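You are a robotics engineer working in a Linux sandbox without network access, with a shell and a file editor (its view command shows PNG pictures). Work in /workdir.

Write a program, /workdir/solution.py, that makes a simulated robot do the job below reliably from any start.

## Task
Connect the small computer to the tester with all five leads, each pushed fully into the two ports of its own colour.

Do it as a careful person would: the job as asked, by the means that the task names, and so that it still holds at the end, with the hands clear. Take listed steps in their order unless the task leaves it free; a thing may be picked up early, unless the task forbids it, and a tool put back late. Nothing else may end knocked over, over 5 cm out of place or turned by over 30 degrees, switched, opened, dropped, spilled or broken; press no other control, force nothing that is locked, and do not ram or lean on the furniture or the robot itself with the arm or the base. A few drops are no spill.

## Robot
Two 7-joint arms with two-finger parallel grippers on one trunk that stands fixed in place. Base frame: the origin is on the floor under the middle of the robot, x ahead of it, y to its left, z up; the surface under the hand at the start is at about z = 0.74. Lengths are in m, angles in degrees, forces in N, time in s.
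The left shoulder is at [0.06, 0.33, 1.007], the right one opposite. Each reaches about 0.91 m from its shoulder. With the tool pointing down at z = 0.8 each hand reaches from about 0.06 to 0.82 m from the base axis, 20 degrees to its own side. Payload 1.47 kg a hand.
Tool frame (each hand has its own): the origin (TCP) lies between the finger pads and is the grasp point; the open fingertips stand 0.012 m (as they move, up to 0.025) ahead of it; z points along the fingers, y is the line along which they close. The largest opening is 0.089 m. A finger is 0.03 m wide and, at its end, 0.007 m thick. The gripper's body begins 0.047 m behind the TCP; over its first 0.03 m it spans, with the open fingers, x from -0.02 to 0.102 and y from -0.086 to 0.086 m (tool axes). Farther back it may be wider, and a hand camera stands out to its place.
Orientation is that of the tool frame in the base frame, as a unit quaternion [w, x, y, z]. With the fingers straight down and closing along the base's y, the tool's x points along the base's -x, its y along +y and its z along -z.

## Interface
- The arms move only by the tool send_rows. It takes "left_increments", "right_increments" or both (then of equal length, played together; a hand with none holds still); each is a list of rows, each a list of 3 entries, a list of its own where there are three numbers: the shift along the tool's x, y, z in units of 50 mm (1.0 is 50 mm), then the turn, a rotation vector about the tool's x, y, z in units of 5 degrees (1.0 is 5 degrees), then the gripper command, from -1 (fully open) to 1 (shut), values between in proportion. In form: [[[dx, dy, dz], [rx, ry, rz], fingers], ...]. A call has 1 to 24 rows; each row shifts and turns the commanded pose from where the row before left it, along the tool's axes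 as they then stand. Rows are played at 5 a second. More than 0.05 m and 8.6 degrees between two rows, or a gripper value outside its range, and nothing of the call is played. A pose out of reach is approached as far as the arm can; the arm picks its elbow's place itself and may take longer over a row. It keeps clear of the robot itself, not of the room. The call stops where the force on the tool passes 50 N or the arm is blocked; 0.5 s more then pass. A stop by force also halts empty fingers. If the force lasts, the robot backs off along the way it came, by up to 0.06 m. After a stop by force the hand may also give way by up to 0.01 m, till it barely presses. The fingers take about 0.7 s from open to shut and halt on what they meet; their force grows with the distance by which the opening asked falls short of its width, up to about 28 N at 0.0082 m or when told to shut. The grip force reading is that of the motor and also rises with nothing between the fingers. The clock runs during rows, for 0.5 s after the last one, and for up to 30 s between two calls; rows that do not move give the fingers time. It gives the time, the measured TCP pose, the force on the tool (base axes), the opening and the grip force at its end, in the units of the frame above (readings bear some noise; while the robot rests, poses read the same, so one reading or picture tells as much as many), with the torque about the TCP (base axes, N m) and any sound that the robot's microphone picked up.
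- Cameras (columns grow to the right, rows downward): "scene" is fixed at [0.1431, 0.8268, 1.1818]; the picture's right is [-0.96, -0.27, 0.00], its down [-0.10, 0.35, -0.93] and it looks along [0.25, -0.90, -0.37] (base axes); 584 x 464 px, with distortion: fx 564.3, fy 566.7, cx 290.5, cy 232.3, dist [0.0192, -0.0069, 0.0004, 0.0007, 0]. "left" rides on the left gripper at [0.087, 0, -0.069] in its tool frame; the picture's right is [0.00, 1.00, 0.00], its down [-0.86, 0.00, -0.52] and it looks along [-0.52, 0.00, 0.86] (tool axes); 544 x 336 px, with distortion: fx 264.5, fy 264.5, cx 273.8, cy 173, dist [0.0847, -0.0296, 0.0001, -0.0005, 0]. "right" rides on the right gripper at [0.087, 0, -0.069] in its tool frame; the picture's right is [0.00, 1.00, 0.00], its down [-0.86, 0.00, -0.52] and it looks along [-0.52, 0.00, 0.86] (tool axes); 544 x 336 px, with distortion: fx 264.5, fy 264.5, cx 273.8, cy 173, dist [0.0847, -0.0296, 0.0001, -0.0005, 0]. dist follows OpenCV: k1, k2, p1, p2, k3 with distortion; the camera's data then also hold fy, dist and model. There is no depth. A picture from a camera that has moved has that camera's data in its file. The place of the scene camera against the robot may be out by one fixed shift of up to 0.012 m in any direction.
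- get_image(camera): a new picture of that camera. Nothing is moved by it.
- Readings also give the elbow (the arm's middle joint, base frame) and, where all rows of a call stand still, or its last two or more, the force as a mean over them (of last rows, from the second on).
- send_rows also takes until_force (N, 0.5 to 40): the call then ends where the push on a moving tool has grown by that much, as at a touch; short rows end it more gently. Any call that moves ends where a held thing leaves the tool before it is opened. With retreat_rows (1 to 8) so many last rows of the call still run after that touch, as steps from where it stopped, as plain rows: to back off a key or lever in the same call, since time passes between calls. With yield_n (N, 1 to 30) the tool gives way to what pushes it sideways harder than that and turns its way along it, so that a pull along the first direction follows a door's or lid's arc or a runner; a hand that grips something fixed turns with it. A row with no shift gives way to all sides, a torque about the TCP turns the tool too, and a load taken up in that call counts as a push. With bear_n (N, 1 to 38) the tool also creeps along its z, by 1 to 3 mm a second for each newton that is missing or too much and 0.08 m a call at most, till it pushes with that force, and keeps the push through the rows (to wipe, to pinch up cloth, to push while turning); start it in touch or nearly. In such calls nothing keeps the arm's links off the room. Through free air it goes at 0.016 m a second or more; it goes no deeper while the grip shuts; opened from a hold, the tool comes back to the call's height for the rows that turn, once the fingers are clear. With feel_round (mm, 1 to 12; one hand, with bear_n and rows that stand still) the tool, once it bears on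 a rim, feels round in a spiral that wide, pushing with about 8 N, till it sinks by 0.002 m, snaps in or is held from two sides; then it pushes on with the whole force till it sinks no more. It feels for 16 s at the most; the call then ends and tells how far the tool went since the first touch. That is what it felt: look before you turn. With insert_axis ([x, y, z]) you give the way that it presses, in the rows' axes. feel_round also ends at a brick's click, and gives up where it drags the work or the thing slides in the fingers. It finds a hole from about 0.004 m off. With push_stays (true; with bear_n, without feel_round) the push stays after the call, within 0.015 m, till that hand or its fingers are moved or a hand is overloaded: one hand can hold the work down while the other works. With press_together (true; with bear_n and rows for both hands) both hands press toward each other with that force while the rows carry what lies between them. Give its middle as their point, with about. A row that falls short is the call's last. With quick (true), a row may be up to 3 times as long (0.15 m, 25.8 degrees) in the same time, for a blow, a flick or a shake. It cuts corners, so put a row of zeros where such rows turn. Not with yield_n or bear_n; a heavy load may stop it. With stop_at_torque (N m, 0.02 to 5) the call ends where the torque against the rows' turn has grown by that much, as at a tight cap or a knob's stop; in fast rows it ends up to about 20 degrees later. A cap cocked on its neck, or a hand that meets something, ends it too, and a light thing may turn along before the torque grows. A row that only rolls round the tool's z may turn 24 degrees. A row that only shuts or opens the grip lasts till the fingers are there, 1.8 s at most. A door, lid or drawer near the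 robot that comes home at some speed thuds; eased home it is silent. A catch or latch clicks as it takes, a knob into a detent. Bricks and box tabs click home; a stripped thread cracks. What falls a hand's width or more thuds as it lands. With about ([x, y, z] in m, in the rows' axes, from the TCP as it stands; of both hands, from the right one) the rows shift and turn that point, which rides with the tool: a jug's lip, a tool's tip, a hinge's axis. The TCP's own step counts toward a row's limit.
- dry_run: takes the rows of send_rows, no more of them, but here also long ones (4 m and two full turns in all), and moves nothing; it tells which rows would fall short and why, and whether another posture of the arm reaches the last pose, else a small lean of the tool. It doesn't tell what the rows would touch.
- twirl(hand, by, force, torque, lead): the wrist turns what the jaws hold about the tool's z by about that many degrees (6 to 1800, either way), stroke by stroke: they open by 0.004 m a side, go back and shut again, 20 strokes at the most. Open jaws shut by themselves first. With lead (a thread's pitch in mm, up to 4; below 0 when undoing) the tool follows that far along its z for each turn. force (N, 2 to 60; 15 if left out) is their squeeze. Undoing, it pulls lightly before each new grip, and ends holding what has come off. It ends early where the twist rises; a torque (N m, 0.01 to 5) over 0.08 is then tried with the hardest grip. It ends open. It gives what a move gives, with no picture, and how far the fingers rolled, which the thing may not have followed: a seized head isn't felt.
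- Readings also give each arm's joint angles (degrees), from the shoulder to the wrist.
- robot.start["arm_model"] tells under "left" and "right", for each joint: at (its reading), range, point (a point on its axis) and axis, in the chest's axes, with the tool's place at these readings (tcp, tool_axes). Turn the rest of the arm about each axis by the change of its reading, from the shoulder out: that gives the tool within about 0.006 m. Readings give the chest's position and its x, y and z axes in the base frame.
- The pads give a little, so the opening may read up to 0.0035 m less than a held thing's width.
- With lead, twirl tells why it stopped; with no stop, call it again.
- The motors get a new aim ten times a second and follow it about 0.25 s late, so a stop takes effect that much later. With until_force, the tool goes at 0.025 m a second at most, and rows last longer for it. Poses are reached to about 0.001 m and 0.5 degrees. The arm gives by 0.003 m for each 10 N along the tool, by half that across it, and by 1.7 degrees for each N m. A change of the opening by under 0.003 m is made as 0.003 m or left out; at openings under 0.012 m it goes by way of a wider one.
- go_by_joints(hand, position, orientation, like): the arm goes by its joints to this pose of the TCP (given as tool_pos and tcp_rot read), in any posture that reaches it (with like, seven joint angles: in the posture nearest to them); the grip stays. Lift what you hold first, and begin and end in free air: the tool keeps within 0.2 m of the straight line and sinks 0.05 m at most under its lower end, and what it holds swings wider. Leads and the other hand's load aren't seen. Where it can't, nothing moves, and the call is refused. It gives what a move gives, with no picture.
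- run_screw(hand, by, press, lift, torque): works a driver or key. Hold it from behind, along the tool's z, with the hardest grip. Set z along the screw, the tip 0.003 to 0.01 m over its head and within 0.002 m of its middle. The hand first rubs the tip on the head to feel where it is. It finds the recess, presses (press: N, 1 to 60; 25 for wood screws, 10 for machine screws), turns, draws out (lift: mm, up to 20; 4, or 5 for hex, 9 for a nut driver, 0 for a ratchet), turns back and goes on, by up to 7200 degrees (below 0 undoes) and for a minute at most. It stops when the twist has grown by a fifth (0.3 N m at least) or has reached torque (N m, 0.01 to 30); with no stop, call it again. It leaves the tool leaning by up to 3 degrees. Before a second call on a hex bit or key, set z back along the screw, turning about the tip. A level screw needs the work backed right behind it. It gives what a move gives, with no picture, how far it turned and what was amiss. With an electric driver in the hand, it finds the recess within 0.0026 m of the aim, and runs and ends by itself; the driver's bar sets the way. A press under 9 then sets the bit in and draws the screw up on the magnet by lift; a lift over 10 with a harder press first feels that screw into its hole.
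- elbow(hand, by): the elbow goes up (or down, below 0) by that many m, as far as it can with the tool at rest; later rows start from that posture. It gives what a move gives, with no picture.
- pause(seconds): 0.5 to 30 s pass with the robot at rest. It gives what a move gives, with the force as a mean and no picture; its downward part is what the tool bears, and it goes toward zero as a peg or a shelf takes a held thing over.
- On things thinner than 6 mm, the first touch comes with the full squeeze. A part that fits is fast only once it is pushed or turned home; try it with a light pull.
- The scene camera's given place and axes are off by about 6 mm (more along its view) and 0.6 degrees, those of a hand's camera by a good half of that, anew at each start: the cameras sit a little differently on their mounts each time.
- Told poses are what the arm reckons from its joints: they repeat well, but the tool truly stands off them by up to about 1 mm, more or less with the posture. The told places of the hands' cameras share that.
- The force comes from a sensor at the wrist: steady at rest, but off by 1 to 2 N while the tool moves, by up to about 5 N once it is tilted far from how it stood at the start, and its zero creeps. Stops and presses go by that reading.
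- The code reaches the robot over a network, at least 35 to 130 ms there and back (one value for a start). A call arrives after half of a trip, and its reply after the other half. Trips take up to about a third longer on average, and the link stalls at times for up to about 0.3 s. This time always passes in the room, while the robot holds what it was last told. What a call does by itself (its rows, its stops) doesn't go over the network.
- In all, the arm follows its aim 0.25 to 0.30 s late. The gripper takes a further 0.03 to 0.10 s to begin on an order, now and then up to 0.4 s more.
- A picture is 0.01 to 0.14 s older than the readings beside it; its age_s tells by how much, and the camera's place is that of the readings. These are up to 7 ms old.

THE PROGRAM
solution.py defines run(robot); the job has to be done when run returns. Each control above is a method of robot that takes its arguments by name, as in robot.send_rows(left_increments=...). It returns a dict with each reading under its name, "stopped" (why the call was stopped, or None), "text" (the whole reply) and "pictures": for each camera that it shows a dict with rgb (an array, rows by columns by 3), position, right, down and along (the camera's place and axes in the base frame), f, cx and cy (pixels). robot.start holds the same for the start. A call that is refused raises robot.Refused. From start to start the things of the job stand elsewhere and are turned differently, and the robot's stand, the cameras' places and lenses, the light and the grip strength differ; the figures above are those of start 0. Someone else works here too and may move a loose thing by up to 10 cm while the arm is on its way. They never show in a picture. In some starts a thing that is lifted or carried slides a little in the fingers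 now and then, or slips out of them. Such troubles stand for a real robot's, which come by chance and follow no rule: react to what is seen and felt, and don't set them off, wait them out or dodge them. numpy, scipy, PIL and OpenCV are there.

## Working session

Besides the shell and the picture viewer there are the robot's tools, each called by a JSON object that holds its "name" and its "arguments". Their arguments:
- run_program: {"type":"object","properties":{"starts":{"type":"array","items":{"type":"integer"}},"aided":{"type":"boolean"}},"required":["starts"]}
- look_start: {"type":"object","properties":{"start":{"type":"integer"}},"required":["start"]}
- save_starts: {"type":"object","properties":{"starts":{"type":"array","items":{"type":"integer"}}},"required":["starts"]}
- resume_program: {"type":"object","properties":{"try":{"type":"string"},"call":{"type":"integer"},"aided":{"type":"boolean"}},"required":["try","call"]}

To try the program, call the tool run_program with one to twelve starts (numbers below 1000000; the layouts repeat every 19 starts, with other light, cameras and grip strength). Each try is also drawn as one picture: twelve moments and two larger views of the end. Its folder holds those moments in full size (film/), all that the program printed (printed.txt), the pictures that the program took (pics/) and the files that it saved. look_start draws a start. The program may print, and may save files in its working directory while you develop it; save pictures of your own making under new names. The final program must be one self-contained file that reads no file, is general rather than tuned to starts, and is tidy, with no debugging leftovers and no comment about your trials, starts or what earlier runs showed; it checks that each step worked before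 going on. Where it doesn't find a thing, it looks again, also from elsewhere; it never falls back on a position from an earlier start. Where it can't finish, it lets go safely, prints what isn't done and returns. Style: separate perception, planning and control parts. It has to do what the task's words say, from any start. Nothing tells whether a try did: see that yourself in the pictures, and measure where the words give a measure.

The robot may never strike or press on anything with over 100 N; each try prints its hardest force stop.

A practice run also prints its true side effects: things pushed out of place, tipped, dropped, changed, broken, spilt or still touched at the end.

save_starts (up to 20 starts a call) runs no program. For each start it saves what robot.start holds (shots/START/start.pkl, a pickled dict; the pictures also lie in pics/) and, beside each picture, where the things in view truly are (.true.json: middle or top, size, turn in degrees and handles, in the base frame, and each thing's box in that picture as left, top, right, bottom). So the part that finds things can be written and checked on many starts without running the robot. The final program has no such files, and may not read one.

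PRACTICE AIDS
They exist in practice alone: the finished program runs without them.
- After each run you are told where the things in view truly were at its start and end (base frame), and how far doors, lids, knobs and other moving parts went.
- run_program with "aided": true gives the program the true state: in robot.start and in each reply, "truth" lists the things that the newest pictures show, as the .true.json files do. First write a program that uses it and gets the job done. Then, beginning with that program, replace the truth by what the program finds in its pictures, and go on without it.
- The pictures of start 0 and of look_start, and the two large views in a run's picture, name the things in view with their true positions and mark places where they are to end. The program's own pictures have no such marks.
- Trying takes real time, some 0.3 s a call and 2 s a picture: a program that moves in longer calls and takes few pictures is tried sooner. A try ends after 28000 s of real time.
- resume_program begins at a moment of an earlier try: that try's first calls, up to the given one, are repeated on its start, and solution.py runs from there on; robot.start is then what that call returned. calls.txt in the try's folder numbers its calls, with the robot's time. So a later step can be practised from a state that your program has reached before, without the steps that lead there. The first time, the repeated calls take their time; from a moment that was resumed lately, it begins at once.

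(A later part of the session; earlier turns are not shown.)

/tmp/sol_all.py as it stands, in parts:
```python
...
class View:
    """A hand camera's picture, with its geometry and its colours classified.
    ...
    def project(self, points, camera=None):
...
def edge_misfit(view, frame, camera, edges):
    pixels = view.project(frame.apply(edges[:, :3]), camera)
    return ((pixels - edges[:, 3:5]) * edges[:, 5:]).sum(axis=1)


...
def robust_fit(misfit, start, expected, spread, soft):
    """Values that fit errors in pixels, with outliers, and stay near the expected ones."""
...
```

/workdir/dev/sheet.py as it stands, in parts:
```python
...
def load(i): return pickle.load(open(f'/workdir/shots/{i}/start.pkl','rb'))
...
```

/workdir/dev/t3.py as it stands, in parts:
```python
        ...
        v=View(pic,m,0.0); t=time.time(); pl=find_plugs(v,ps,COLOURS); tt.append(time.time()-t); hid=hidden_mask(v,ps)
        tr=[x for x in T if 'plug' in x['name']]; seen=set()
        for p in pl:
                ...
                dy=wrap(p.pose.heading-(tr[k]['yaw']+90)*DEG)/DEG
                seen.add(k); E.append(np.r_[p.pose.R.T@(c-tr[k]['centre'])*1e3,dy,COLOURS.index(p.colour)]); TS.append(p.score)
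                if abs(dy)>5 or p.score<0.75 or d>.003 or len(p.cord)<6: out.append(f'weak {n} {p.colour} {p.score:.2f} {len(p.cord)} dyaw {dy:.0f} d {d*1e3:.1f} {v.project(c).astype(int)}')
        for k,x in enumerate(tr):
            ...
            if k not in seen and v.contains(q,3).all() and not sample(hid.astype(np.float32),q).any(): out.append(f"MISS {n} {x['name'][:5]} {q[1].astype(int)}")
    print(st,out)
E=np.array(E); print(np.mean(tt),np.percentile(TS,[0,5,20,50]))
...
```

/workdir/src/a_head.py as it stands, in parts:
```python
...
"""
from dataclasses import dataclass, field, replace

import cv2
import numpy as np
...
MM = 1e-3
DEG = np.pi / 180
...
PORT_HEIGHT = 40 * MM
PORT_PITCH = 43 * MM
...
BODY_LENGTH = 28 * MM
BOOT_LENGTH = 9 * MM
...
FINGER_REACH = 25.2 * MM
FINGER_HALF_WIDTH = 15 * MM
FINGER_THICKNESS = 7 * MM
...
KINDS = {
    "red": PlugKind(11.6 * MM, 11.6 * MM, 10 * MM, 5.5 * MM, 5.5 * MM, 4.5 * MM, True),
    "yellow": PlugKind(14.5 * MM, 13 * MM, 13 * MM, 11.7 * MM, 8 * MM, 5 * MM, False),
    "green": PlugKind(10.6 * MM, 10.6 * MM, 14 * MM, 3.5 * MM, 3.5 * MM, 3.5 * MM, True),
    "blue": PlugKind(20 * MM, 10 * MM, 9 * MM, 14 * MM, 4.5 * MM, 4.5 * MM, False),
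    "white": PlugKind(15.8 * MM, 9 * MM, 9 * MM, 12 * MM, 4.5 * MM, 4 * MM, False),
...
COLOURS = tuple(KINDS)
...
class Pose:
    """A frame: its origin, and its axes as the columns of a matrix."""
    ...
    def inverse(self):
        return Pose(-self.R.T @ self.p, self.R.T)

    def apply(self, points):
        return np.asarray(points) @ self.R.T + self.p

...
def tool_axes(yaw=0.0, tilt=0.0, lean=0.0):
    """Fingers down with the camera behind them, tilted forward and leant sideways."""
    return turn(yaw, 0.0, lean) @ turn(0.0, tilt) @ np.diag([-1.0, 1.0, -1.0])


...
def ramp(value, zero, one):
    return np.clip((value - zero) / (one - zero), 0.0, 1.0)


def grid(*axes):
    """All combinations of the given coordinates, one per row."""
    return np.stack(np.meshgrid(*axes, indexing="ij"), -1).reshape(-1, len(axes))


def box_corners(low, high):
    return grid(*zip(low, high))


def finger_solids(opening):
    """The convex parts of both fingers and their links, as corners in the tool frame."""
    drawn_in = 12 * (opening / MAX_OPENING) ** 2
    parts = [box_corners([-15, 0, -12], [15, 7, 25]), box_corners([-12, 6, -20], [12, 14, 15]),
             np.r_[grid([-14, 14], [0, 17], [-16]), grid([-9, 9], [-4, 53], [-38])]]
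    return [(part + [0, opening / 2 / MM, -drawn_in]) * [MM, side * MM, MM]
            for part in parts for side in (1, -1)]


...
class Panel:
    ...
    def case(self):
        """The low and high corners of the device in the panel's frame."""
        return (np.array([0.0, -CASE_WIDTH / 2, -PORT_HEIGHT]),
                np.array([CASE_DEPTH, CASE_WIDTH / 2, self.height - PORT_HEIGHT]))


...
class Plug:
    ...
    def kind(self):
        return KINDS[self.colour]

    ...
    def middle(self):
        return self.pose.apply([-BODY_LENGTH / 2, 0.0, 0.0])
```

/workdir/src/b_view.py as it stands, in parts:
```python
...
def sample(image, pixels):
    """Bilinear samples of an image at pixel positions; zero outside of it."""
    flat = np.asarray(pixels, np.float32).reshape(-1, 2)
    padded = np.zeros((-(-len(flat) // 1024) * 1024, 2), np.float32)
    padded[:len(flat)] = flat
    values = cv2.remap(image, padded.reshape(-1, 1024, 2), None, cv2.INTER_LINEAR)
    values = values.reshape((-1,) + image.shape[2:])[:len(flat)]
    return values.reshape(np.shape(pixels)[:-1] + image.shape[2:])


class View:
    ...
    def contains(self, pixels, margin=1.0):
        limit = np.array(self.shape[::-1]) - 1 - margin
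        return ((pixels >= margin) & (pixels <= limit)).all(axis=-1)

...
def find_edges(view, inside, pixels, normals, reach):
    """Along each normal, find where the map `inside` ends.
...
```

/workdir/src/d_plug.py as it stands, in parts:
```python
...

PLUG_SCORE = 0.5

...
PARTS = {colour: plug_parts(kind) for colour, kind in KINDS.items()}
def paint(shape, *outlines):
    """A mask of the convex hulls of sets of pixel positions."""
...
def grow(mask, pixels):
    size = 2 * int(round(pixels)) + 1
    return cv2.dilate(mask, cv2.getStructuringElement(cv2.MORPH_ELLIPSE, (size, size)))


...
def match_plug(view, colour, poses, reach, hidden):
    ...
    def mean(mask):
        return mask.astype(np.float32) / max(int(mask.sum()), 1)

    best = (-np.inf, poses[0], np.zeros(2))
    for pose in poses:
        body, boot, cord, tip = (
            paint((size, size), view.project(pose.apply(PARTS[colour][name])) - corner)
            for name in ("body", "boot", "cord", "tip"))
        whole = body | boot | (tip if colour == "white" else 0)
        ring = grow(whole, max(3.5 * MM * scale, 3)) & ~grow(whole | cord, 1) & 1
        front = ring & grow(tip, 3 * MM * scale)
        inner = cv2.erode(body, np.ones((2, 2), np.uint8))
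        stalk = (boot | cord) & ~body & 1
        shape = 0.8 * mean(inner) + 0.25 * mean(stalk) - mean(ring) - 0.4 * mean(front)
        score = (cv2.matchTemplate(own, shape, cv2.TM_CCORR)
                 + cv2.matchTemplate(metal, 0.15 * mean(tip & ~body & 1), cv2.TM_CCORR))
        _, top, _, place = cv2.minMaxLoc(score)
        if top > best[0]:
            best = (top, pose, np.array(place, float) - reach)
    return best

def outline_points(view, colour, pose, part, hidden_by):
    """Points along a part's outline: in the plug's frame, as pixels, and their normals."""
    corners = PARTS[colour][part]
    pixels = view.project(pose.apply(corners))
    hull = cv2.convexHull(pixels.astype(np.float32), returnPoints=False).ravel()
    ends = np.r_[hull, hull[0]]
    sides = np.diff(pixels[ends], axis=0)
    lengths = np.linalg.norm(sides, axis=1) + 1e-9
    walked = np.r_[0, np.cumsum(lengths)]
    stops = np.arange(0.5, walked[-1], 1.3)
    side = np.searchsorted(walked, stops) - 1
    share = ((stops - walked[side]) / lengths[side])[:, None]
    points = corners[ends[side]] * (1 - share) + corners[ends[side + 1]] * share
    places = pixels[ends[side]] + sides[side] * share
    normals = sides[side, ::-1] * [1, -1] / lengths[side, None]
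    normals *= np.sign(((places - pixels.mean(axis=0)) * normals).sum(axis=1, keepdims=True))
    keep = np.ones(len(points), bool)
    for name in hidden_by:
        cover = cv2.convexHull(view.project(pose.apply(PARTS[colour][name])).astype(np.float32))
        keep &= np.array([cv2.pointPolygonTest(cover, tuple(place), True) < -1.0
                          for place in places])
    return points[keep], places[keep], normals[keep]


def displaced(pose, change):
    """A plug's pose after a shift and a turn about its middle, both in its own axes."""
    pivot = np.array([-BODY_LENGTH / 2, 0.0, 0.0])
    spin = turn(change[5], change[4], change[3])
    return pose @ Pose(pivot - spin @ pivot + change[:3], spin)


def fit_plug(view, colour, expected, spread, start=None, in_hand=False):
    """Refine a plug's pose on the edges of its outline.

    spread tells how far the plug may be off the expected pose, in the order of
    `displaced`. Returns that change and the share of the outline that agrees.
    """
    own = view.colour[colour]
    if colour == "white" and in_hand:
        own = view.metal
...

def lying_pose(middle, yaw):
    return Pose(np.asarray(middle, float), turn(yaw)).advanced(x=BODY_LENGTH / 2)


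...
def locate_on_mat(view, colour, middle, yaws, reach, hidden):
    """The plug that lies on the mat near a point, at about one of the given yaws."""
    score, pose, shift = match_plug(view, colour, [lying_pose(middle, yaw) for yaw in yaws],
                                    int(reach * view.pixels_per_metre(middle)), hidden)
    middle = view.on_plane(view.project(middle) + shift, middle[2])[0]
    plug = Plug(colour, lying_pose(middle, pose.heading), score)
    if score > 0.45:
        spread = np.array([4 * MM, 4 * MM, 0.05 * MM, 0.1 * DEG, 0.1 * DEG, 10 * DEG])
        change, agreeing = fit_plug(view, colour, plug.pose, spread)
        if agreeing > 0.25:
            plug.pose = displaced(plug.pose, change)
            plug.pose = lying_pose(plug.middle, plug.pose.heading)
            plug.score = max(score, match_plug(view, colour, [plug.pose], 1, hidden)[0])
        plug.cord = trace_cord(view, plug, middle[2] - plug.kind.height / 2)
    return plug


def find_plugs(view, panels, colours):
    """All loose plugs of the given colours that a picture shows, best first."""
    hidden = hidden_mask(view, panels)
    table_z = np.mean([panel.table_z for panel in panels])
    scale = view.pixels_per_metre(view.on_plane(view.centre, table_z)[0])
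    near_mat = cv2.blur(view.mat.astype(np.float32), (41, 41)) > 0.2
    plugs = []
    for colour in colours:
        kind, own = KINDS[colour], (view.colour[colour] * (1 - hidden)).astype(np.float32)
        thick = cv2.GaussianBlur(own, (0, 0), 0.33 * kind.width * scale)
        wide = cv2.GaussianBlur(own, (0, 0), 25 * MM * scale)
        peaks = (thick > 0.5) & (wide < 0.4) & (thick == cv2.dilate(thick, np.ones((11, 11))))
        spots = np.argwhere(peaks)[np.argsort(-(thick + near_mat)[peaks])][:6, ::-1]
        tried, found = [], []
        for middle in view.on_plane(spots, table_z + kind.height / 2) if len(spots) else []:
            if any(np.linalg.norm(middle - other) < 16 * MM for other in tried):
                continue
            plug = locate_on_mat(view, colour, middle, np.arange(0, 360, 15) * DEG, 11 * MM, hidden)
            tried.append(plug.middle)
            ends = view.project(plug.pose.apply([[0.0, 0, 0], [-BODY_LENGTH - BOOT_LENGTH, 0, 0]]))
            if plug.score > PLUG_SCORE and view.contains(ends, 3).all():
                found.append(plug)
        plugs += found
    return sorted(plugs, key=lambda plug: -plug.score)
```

View /workdir/dev/out/m.png

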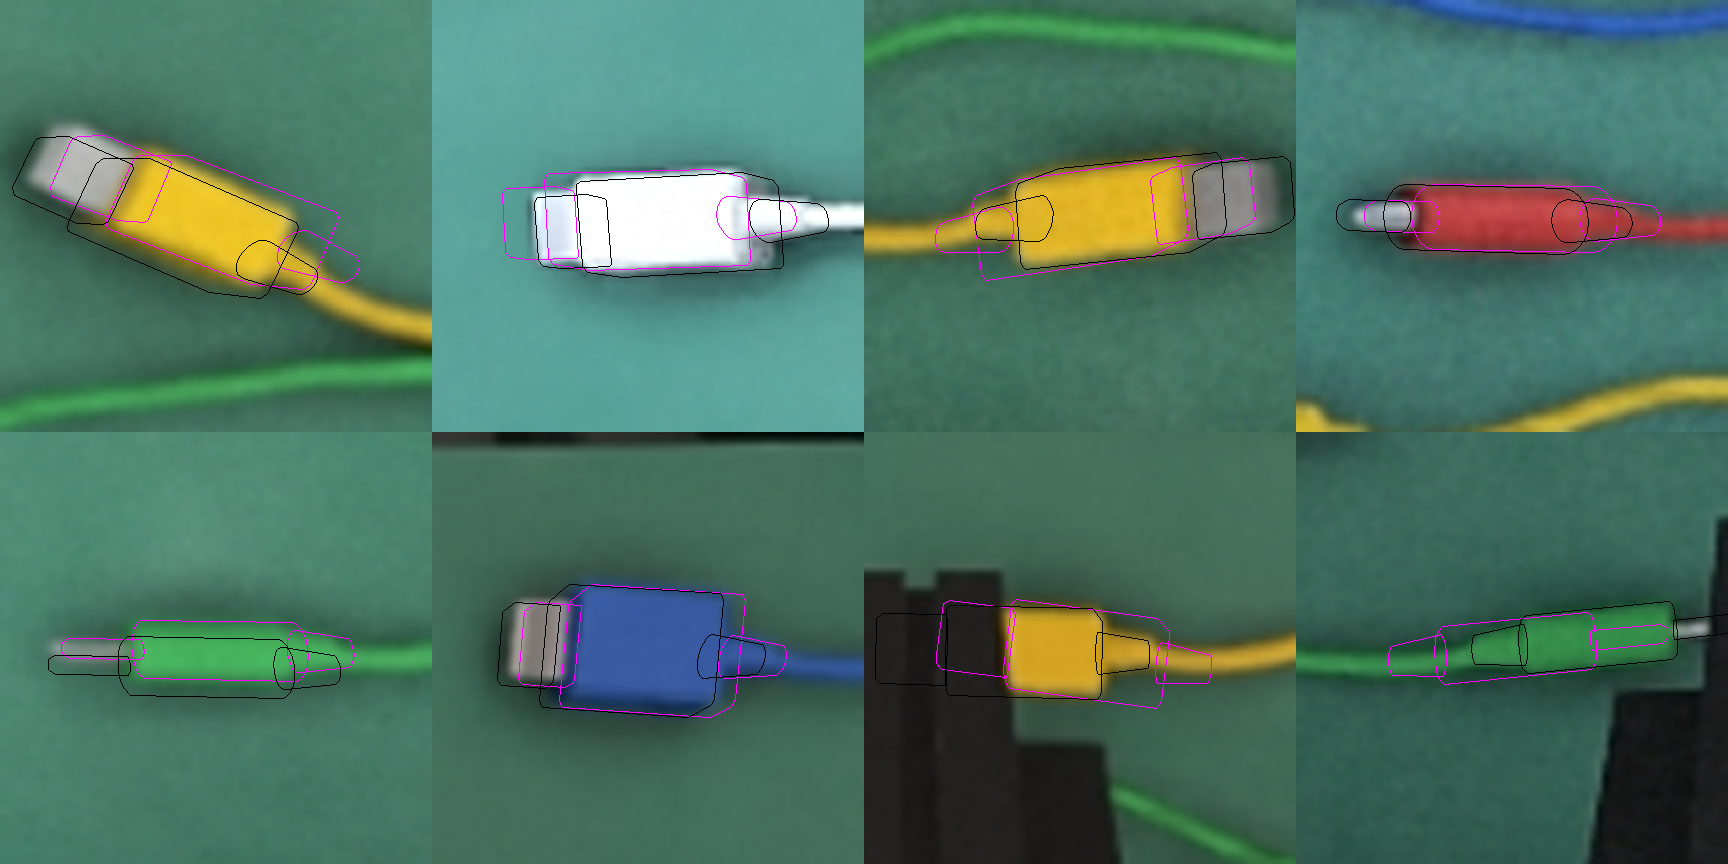

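```bash
cd /workdir && python - <<'EOF'
p='src/d_plug.py'
s=open(p).read()
s=s.replace('''        inner = cv2.erode(body, np.ones((2, 2), np.uint8))
''','''        inner = cv2.erode(body, np.ones((2, 2), np.uint8)) & ~(whole & 0 | tip) & 1
'''.replace('(whole & 0 | tip)','tip'))
i=s.index('def fit_plug'); j=s.index('def lying_pose')
s=s[:i]+'''def fit_plug(view, colour, expected, spread, hidden, start=0.0):
    """Refine a plug's pose on the edges of its outline.

    spread tells how far the plug may be off the expected pose, in the order of
    `displaced`. Returns that change and the share of the outline that agrees.
    """
    own = np.maximum(view.colour[colour], view.metal) if colour == "white" else view.colour[colour]
    parts = (("body", ("boot", "cord", "tip"), own), ("boot", ("body", "cord"), own),
             ("tip", ("body",), view.metal))
    change, agreeing = np.zeros(6) + start, 0.0
    for reach in (5, 4, 3, 2):
        pose, edges, tried = displaced(expected, change), [], 0
        for part, hidden_by, inside in parts:
            points, pixels, normals = outline_points(view, colour, pose, part, hidden_by)
            offsets, good = find_edges(view, inside.astype(np.float32), pixels, normals, reach)
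            pixels = pixels + np.where(good, offsets, 0)[:, None] * normals
            shown = sample(hidden, pixels) == 0
            edges.append(np.c_[points, pixels, normals][good & shown])
            tried += shown.sum()
        edges = np.vstack(edges)
        if len(edges) < 8:
            return change, 0.0

        def misfit(values):
            return edge_misfit(view, displaced(expected, values), view.camera, edges)

        change = robust_fit(misfit, change, 0.0, spread, reach / 4)
        agreeing = (abs(misfit(change)) < 1.0).sum() / tried
    return change, agreeing


'''+s[j:]
s=s.replace('fit_plug(view, colour, plug.pose, spread)','fit_plug(view, colour, plug.pose, spread, hidden)')
s=s.replace('PLUG_SCORE = 0.5','PLUG_SCORE = 0.72')
s=s.replace('''        keep &= np.array([cv2.pointPolygonTest(cover, tuple(place), True) < -1.0
                          for place in places])
''','''        keep &= [cv2.pointPolygonTest(cover, tuple(place), True) < -1.0 for place in places]
''')
s=s.replace('''            if plug.score > PLUG_SCORE and view.contains(ends, 3).all():''','''            if (plug.score > PLUG_SCORE and view.contains(ends, 3).all()
                    and (sample(hidden, ends) == 0).all()):''')
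s=s.replace('''    near_mat = cv2.blur(view.mat.astype(np.float32), (41, 41)) > 0.2
''','''    near_mat = cv2.blur(view.mat.astype(np.float32), (41, 41)) > 0.2
''')
s=s.replace('''        spots = np.argwhere(peaks)[np.argsort(-(thick + near_mat)[peaks])][:6, ::-1]''','''        peaks &= near_mat
        spots = np.argwhere(peaks)[np.argsort(-thick[peaks])][:6, ::-1]''')
open(p,'w').write(s)
p='src/b_view.py'
s=open(p).read()
s=s.replace("padded = np.zeros((-(-len(flat) // 1024) * 1024, 2), np.float32)","padded = np.zeros(((len(flat) // 256 + 1) * 256, 2), np.float32)").replace("reshape(-1, 1024, 2)","reshape(-1, 256, 2)")
open(p,'w').write(s)
EOF
cd dev; python - <<'EOF'
s=open('t3.py').read()
s=s.replace("seen=set()","seen=set(); off=[]").replace("seen.add(k);","seen.add(k); off.append((c-tr[k]['centre'])[:2]*1e3);").replace("or len(p.cord)<6","").replace("d>.003","d>.004").replace("p.score<0.75","p.score<0.85")
s=s.replace("    print(st,out)","        out.append(str(np.round(np.mean(off,0),1)))\n    print(st,*out)")
open('t3.py','w').write(s)
EOF
python t3.py
```

```text
0 [ 0.8 -1.1] [ 0.5 -1.1] [-0.3  1.7] [-0.3  2. ]
1 [-0.5 -0.6] MISS 1 green [303 198] [0.2 0. ] [-0.2  0.4] [ 0.5 -0.6]
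2 [-0.8 -1.6] [-0.8 -1.4] [-1.6  0.4] [-2.1  0.4]
3 [ 1.8 -0.2] [ 1.8 -1. ] weak 2 yellow 1.04 11 dyaw 1 d 4.5 [467 178] [-2.1  1.8] [-1.5  1. ]
4 [-0.4 -1. ] [ 0.4 -1.3] [-0.2 -0.7] [-0.5 -1.3]
5 [ 0.3 -0.4] [ 0.5 -0.7] [-0.7  1.5] [-0.6  1.3]
6 [ 0.7 -0.9] [ 0.2 -0.7] [0.2 1.5] [0.5 0.3]
7 [-1.1 -1.2] [-0.6 -1.7] [0.3 1.8] [0.5 1.3]
8 [0.1 0.1] [ 0.1 -1. ] [-1.3  0.8] [-2.2  0.2]
9 [ 0.  -0.7] [ 0.1 -0.3] [-2.1  0.7] [-2.1  0.4]
10 weak 0 yellow 1.07 27 dyaw 1 d 4.4 [147 221] [-1.1 -2.2] weak 1 white 0.95 88 dyaw 1 d 4.9 [461 108] [-1.3 -2.1] weak 2 green 1.04 23 dyaw 0 d 4.0 [414 250] [-0.1  2.1] [-0.2  0.1]
11 [ 0.8 -0. ] [ 0.7 -0.8] [-0.2  2.5] [-0.2  2. ]
12 [ 0.1 -0.3] [ 0.4 -0.1] weak 2 yellow 1.06 18 dyaw 0 d 4.0 [434 253] [-0.5  2.3] [-0.8  2.4]
13 [-0.6 -2.6] weak 1 blue 1.07 88 dyaw 2 d 4.9 [453 153] [-1.3 -2.7] [0.3 1.3] [0.7 0.4]
0.8000374989850181 [0.9  0.96 1.01 1.08]
red 50 [-1.15 -0.13 -0.7   0.17] [1.23 0.85 0.53 0.4 ]
yellow 45 [-1.55 -0.09 -1.    0.33] [0.85 0.8  0.54 0.88]
green 39 [-1.06 -0.57 -0.48  0.41] [1.11 1.44 0.62 0.84]
blue 56 [-0.53 -0.19 -0.78  0.16] [0.75 0.78 0.51 1.07]
white 55 [-0.68 -0.02 -1.07  0.09] [1.32 0.62 0.45 0.6 ]
```

```bash
cd /workdir && cat >> src/d_plug.py <<'EOF'
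def clutter_map(view, plug):
    """Where the picture shows leads other than this plug's own."""
    others = np.max([view.colour[colour] for colour in COLOURS if colour != plug.colour], axis=0)
    tip = grow(paint(view.shape, view.project(plug.pose.apply(PARTS[plug.colour]["tip"]))), 2)
    return (others * (1 - tip)).astype(np.float32)


EOF
cat >> src/e_plan.py <<'EOF'
# ---- Room for the hand -------------------------------------------------------

def surface_points(corners, spacing=9 * MM):
    """Points all over a six-sided solid, given by its corners in the order of `grid`."""
    cube = corners.reshape(2, 2, 2, 3)
    counts = [int(np.linalg.norm(np.diff(cube, axis=k), axis=-1).max() / spacing) + 2
              for k in range(3)]
    shares = grid(*(np.linspace(0, 1, count) for count in counts))
    shares = shares[(shares % 1 == 0).any(axis=1)]
    a, b, c = (np.c_[1 - shares[:, k], shares[:, k]] for k in range(3))
    return np.einsum("ni,nj,nk,ijkd->nd", a, b, c, cube)


@lru_cache(maxsize=None)
def hand_points(opening_mm):
    """Points on the hand in the tool frame: fingers, body, plug box and camera."""
    body = [np.r_[grid([-23, 23], [-52, 52], [-47]), grid([-38, 38], [-52, 52], [-160])],
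            box_corners([-57, -18, -125], [-30, 18, -82]), box_corners([68, -20, -100], [104, 20, -52])]
    solids = finger_solids(opening_mm * MM) + [corners * MM for corners in body]
    return np.vstack([surface_points(corners) for corners in solids])


def clearance(points, panels):
    """How far points keep from the devices and from what is seated in them."""
    least = np.inf
    for panel in panels:
        local = panel.pose.inverse().apply(points)
        boxes = [panel.case()]
        for colour in panel.seated:
            y, half = (panel.colours.index(colour) - 2) * PORT_PITCH, KINDS[colour].width / 2
            boxes.append(([-BODY_LENGTH - 2 * BOOT_LENGTH, y - half, -PORT_HEIGHT],
                          [0.0, y + half, KINDS[colour].height / 2]))
        for low, high in boxes:
            least = min(least, np.maximum(low - local, local - high).max(axis=1).min())
    return least


def hand_clearance(tool, opening, panels):
    return clearance(tool.apply(hand_points(int(np.ceil(opening / MM)))), panels)


# ---- Grasps ------------------------------------------------------------------

GRASP_TILT = 4 * DEG
GRASP_SETBACK = 6 * MM
TIP_GAP = 1.2 * MM


@dataclass
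class Grasp:
    """A way to take a plug: where the tool goes and how far the fingers are opened."""

    plug: Plug
    tool: Pose
    opening: float
    width: float  # of what the fingers close on
    clutter: float = 0.0  # area of other leads under the fingers, in square millimetres


def standing_on_mat(point, axes, opening, table_z, gap):
    """The tool pose with the fingers round a point and their lowest corner near the mat."""
    half = opening / 2 + FINGER_THICKNESS
    corners = grid([-FINGER_HALF_WIDTH + 2 * MM, FINGER_HALF_WIDTH - 2 * MM], [-half, half],
                   [FINGER_REACH]) @ axes.T
    height = table_z + gap - corners[:, 2].min()
    depth = (point[2] - height) / axes[2, 2]
    return Pose(point - depth * axes[:, 2], axes)


def clutter_under(view, clutter, tool, opening, table_z):
    """The area of other leads under and between the fingers, in square millimetres."""
    half = (opening / 2 + FINGER_THICKNESS) / MM
    spots = tool.apply(grid(np.arange(-15.5, 16), np.arange(-half, half + 0.5), [FINGER_REACH / MM]) * MM)
    spots[:, 2] = table_z + 2.5 * MM
    return float(ramp(sample(clutter, view.project(spots)), 0.3, 0.7).sum())


def square_grasps(view, plug, panels):
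    """Grasps on the body from which the plug can be pushed in, best first."""
    table_z, width = plug.middle[2] - plug.kind.height / 2, plug.kind.width
    clutter, axes = clutter_map(view, plug), tool_axes(plug.pose.heading, GRASP_TILT)
    rated = []
    for slack, aside in ((4, 0), (3, 0), (2, 0), (3, 1.2), (3, -1.2)):
        for back in (0, 2, 4):
            opening = width + 2 * slack * MM
            point = plug.pose.apply([-FINGER_HALF_WIDTH - GRASP_SETBACK - back * MM, aside * MM, 0])
            tool = standing_on_mat(point, axes, opening, table_z, TIP_GAP)
            if hand_clearance(tool, opening, panels) > 3 * MM:
                area = clutter_under(view, clutter, tool, opening, table_z)
                rated.append((area + 4 * back + 3 * (4 - slack + abs(aside)),
                              Grasp(plug, tool, opening, width, area)))
    return [grasp for _, grasp in sorted(rated, key=lambda pair: pair[0])]


EOF
python - <<'EOF'
p='/workdir/src/a_head.py'
s=open(p).read()
s=s.replace('from dataclasses import dataclass, field, replace\n','from dataclasses import dataclass, field, replace\nfrom functools import lru_cache\n')
s=s.replace('np.r_[grid([-14, 14], [0, 17], [-16]), grid([-9, 9], [-4, 53], [-38])]]','np.r_[grid([-14, 14], [0, 17], [-16]), grid([-9, 9], [-4, 53], [-38])],\n             box_corners([-9, 0, -62], [9, 53, -38])]')
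open(p,'w').write(s)
EOF
cd dev; cat > t5.py <<'EOF'
from lib import *
D=pickle.load(open('out/over.pkl','rb'))
for st,(ps,vs) in D.items():
    res={}
    for n,(h,pic,m,T) in enumerate(vs):
        v=View(pic,m,0.0)
        for p in find_plugs(v,ps,COLOURS):
            t=time.time(); g=square_grasps(v,p,ps); t=time.time()-t
            key=('L' if np.sin(p.pose.heading)>0 else 'R')+p.colour[0]
            d=clearance(p.middle[None],ps)
            res.setdefault(key,[]).append((round(g[0].clutter) if g else -1,round(d*1e3)))
    print(st,len(res),{k:v for k,v in sorted(res.items()) if any(a[0]<0 or a[0]>10 for a in v)})
print(t)
EOF
python t5.py
```

```text
0 9 {'Lg': [(-1, 54)]}
1 10 {'Lr': [(182, 167), (187, 166)], 'Rb': [(-1, 38)], 'Rg': [(-1, 42)], 'Ry': [(74, 160), (100, 160)]}
2 10 {'Lg': [(-1, 30), (-1, 31)], 'Ly': [(-1, 63), (-1, 63)], 'Rg': [(-1, 55)], 'Rr': [(272, 74)]}
3 10 {'Ly': [(-1, 97)]}
4 10 {'Lg': [(-1, 37), (-1, 36)], 'Lr': [(-1, 32)], 'Rb': [(50, 153), (52, 154)], 'Rg': [(-1, 56)], 'Ry': [(-1, 55)]}
5 10 {'Lr': [(161, 144), (164, 143)], 'Lw': [(154, 223), (153, 223)], 'Rg': [(-1, 63), (-1, 63)], 'Ry': [(129, 78)]}
6 10 {'Lg': [(-1, 82)], 'Rg': [(-1, 28)]}
7 10 {'Lr': [(-1, 44)], 'Rb': [(-1, 39), (-1, 39)]}
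8 10 {'Lg': [(-1, 52)], 'Rg': [(-1, 51), (-1, 52)], 'Rr': [(108, 95), (143, 96)]}
9 10 {'Ly': [(113, 128), (113, 128)], 'Rg': [(-1, 36)]}
10 10 {'Lb': [(10, 164), (19, 164), (14, 165)], 'Ly': [(71, 87)], 'Rg': [(-1, 57), (-1, 55)], 'Rr': [(92, 61), (111, 61)]}
11 10 {'Lb': [(86, 146), (97, 146)], 'Rg': [(-1, 39)]}
12 10 {'Lg': [(-1, 32), (-1, 31)], 'Ly': [(-1, 103)], 'Rg': [(-1, 41)], 'Rr': [(53, 113), (39, 114)]}
13 10 {'Rb': [(92, 129), (90, 129)], 'Ry': [(-1, 66)]}
0.007840633392333984
```

```bash
cd /workdir; grep -v "^left\|^right" runs/006_start11/printed.txt | cut -c1-330 | sed -n '1,200p' | grep -v "^\[(" | awk 'NR<=14 || NR>50' | head -48; grep -i "pull\|pop" runs/004_start11/printed.txt | head -5 | cut -c1-250
```

```text
--green (0, 0, 0, 0) t 18.4 tip [-3.1 -0.3 -0.1] F [0.0, 0.0, -0.4] w 0.0106 None []
  pushed t 22.0 tip [13.   0.4 -2.1] F [-24.9, 4.3, 9.3] w 0.0106 None ['heard: snap']
  pulled t 24.8 tip [-2.3 -0.3 -0.7] F [0.1, 0.1, -0.3] w 0.0106 None ['heard: pop']
--green (1.2, 0, 0, 0) t 26.9 tip [-3.   0.8  0.2] F [0.1, 0.2, -0.4] w 0.0106 None []
  pushed t 30.5 tip [ 9.6  0.3 -2.3] F [-25.0, 3.9, 7.5] w 0.0106 None []
  pulled t 33.5 tip [-5.   1.2 -0.9] F [0.1, -0.3, -0.6] w 0.0106 None []
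--green (0, 2, 0, 0) t 35.7 tip [-2.7 -0.2  2.7] F [-0.2, -0.1, -0.2] w 0.0106 None []
  pushed t 37.0 tip [ 8.8 -1.6  4.5] F [0.1, -0.4, -0.1] w 0.0 stopped in row 4 (left hand): the held thing left the tool; the commanded pose is now the measured one []
  pulled t 39.8 tip [-20.4  -2.3   3.7] F [0.1, -0.1, -0.1] w 0.0 None []
--green (0, 2, 0, 4) t 42.2 tip [-2.6 -0.   2.8] F [-0.2, -0.2, -0.2] w 0.0 None []
  pushed t 53.6 tip [20.5  0.4 13.6] F [-10.9, 0.8, 3.9] w 0.0 None ['the left tool went since the first touch: [0.0011, -0.0024, 0.0107]']
  pulled t 56.4 tip [-4.6  0.7 13.4] F [-0.2, -0.3, -0.2] w 0.0 None []
--green (2.5, -1.5, 0, 4) t 58.8 tip [-2.7  2.7 -2.6] F [0.1, -0.3, -0.2] w 0.0 None []
  pushed t 77.4 tip [20.2  8.9 -4. ] F [-7.7, -4.1, -0.1] w 0.0 None ['the left tool went since the first touch: [0.0, 0.0051, -0.0007]']
  pulled t 249.9 tip [-17.8  -0.2  -0.9] F [0.1, 0.2, -0.1] w 0.0201 None ['heard: pop']
--blue (0, 0, 7, 4) t 252.3 tip [-3.1  0.6 -0.4] F [-0.1, 0.2, 0.3] w 0.0201 None []
  pushed t 262.2 tip [12.   0.4 -0.2] F [-1.9, 0.0, -0.8] w 0.0201 stopped in row 4 (right hand): it sank and bears again, or is held from two sides; the commanded pose is now the measured one ['the right tool went since the first touch: [0.0103, 0.0005, 0.0047]', 'heard: snap']
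--white (0, 0, 0, 0) t 285.4 tip [-2.8 -0.   0.5] F [-0.4, -0.1, 0.1] w 0.0158 None []
  pushed t 289.0 tip [12.5 -2.4 -0.8] F [-23.6, 1.9, 5.8] w 0.0158 None ['heard: snap']
  pulled t 292.0 tip [-2.4 -0.2  0.3] F [-0.4, -0.1, 0.0] w 0.0158 None ['heard: pop']
--white (1.2, 0, 0, 0) t 294.2 tip [-3.2  0.1 -0.4] F [-0.7, -0.2, -0.2] w 0.0158 None []
  pushed t 297.8 tip [14.6 -3.1 -1.2] F [-21.4, 1.1, 4.3] w 0.0158 None ['heard: snap']
  pulled t 300.8 tip [-1.7  0.4  0.1] F [-0.7, -0.3, 0.0] w 0.0158 None ['heard: pop']
--white (0, 2, 0, 0) t 303.0 tip [-2.7 -0.   2. ] F [-0.7, -0.2, -0.3] w 0.0158 None []
  pushed t 306.6 tip [20.2 -4.6 -1.1] F [-19.8, -3.4, 1.4] w 0.0158 None ['heard: snap']
  pulled t 309.6 tip [ 9.3  2.2 -0.9] F [7.2, -1.9, -6.3] w 0.0158 None []
--white (0, 2, 0, 4) t 312.0 tip [-3.6 -0.5  1.6] F [-0.5, -0.4, 0.0] w 0.0158 None []
  pushed t 318.4 tip [12.9  1.2 -1.4] F [0.0, -1.2, -1.1] w 0.0158 stopped in row 4 (left hand): it sank and bears again, or is held from two sides; the commanded pose is now the measured one ['the left tool went since the first touch: [0.0154, 0.0019, 0.0018]', 'heard: snap']
  pulled t 321.2 tip [-17.4  -0.1  -1.7] F [-0.6, 0.1, -0.2] w 0.0158 None ['heard: pop']
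--white (2.5, -1.5, 0, 4) t 323.6 tip [-3.7  1.9 -1. ] F [-0.8, -0.4, -0.1] w 0.0158 None []
  pushed t 333.3 tip [14.1  0.4 -2.2] F [-2.0, 0.7, 0.0] w 0.0158 stopped in row 4 (left hand): it sank and bears again, or is held from two sides; the commanded pose is now the measured one ['the left tool went since the first touch: [0.0127, -0.0009, 0.0034]']
  pulled t 336.1 tip [-15.7  -0.6  -1.4] F [-0.4, -0.2, -0.4] w 0.0158 None []
--white (0, 0, 7, 4) t 338.8 tip [-2.6  0.8 -0.6] F [-0.8, -0.3, -0.3] w 0.0158 None []
  pushed t 345.9 tip [10.5  3.2 -2. ] F [-2.2, 0.2, 0.2] w 0.0158 stopped in row 4 (left hand): it sank and bears again, or is held from two sides; the commanded pose is now the measured one ['the left tool went since the first touch: [0.014, 0.0033, 0.0045]', 'heard: snap']
```

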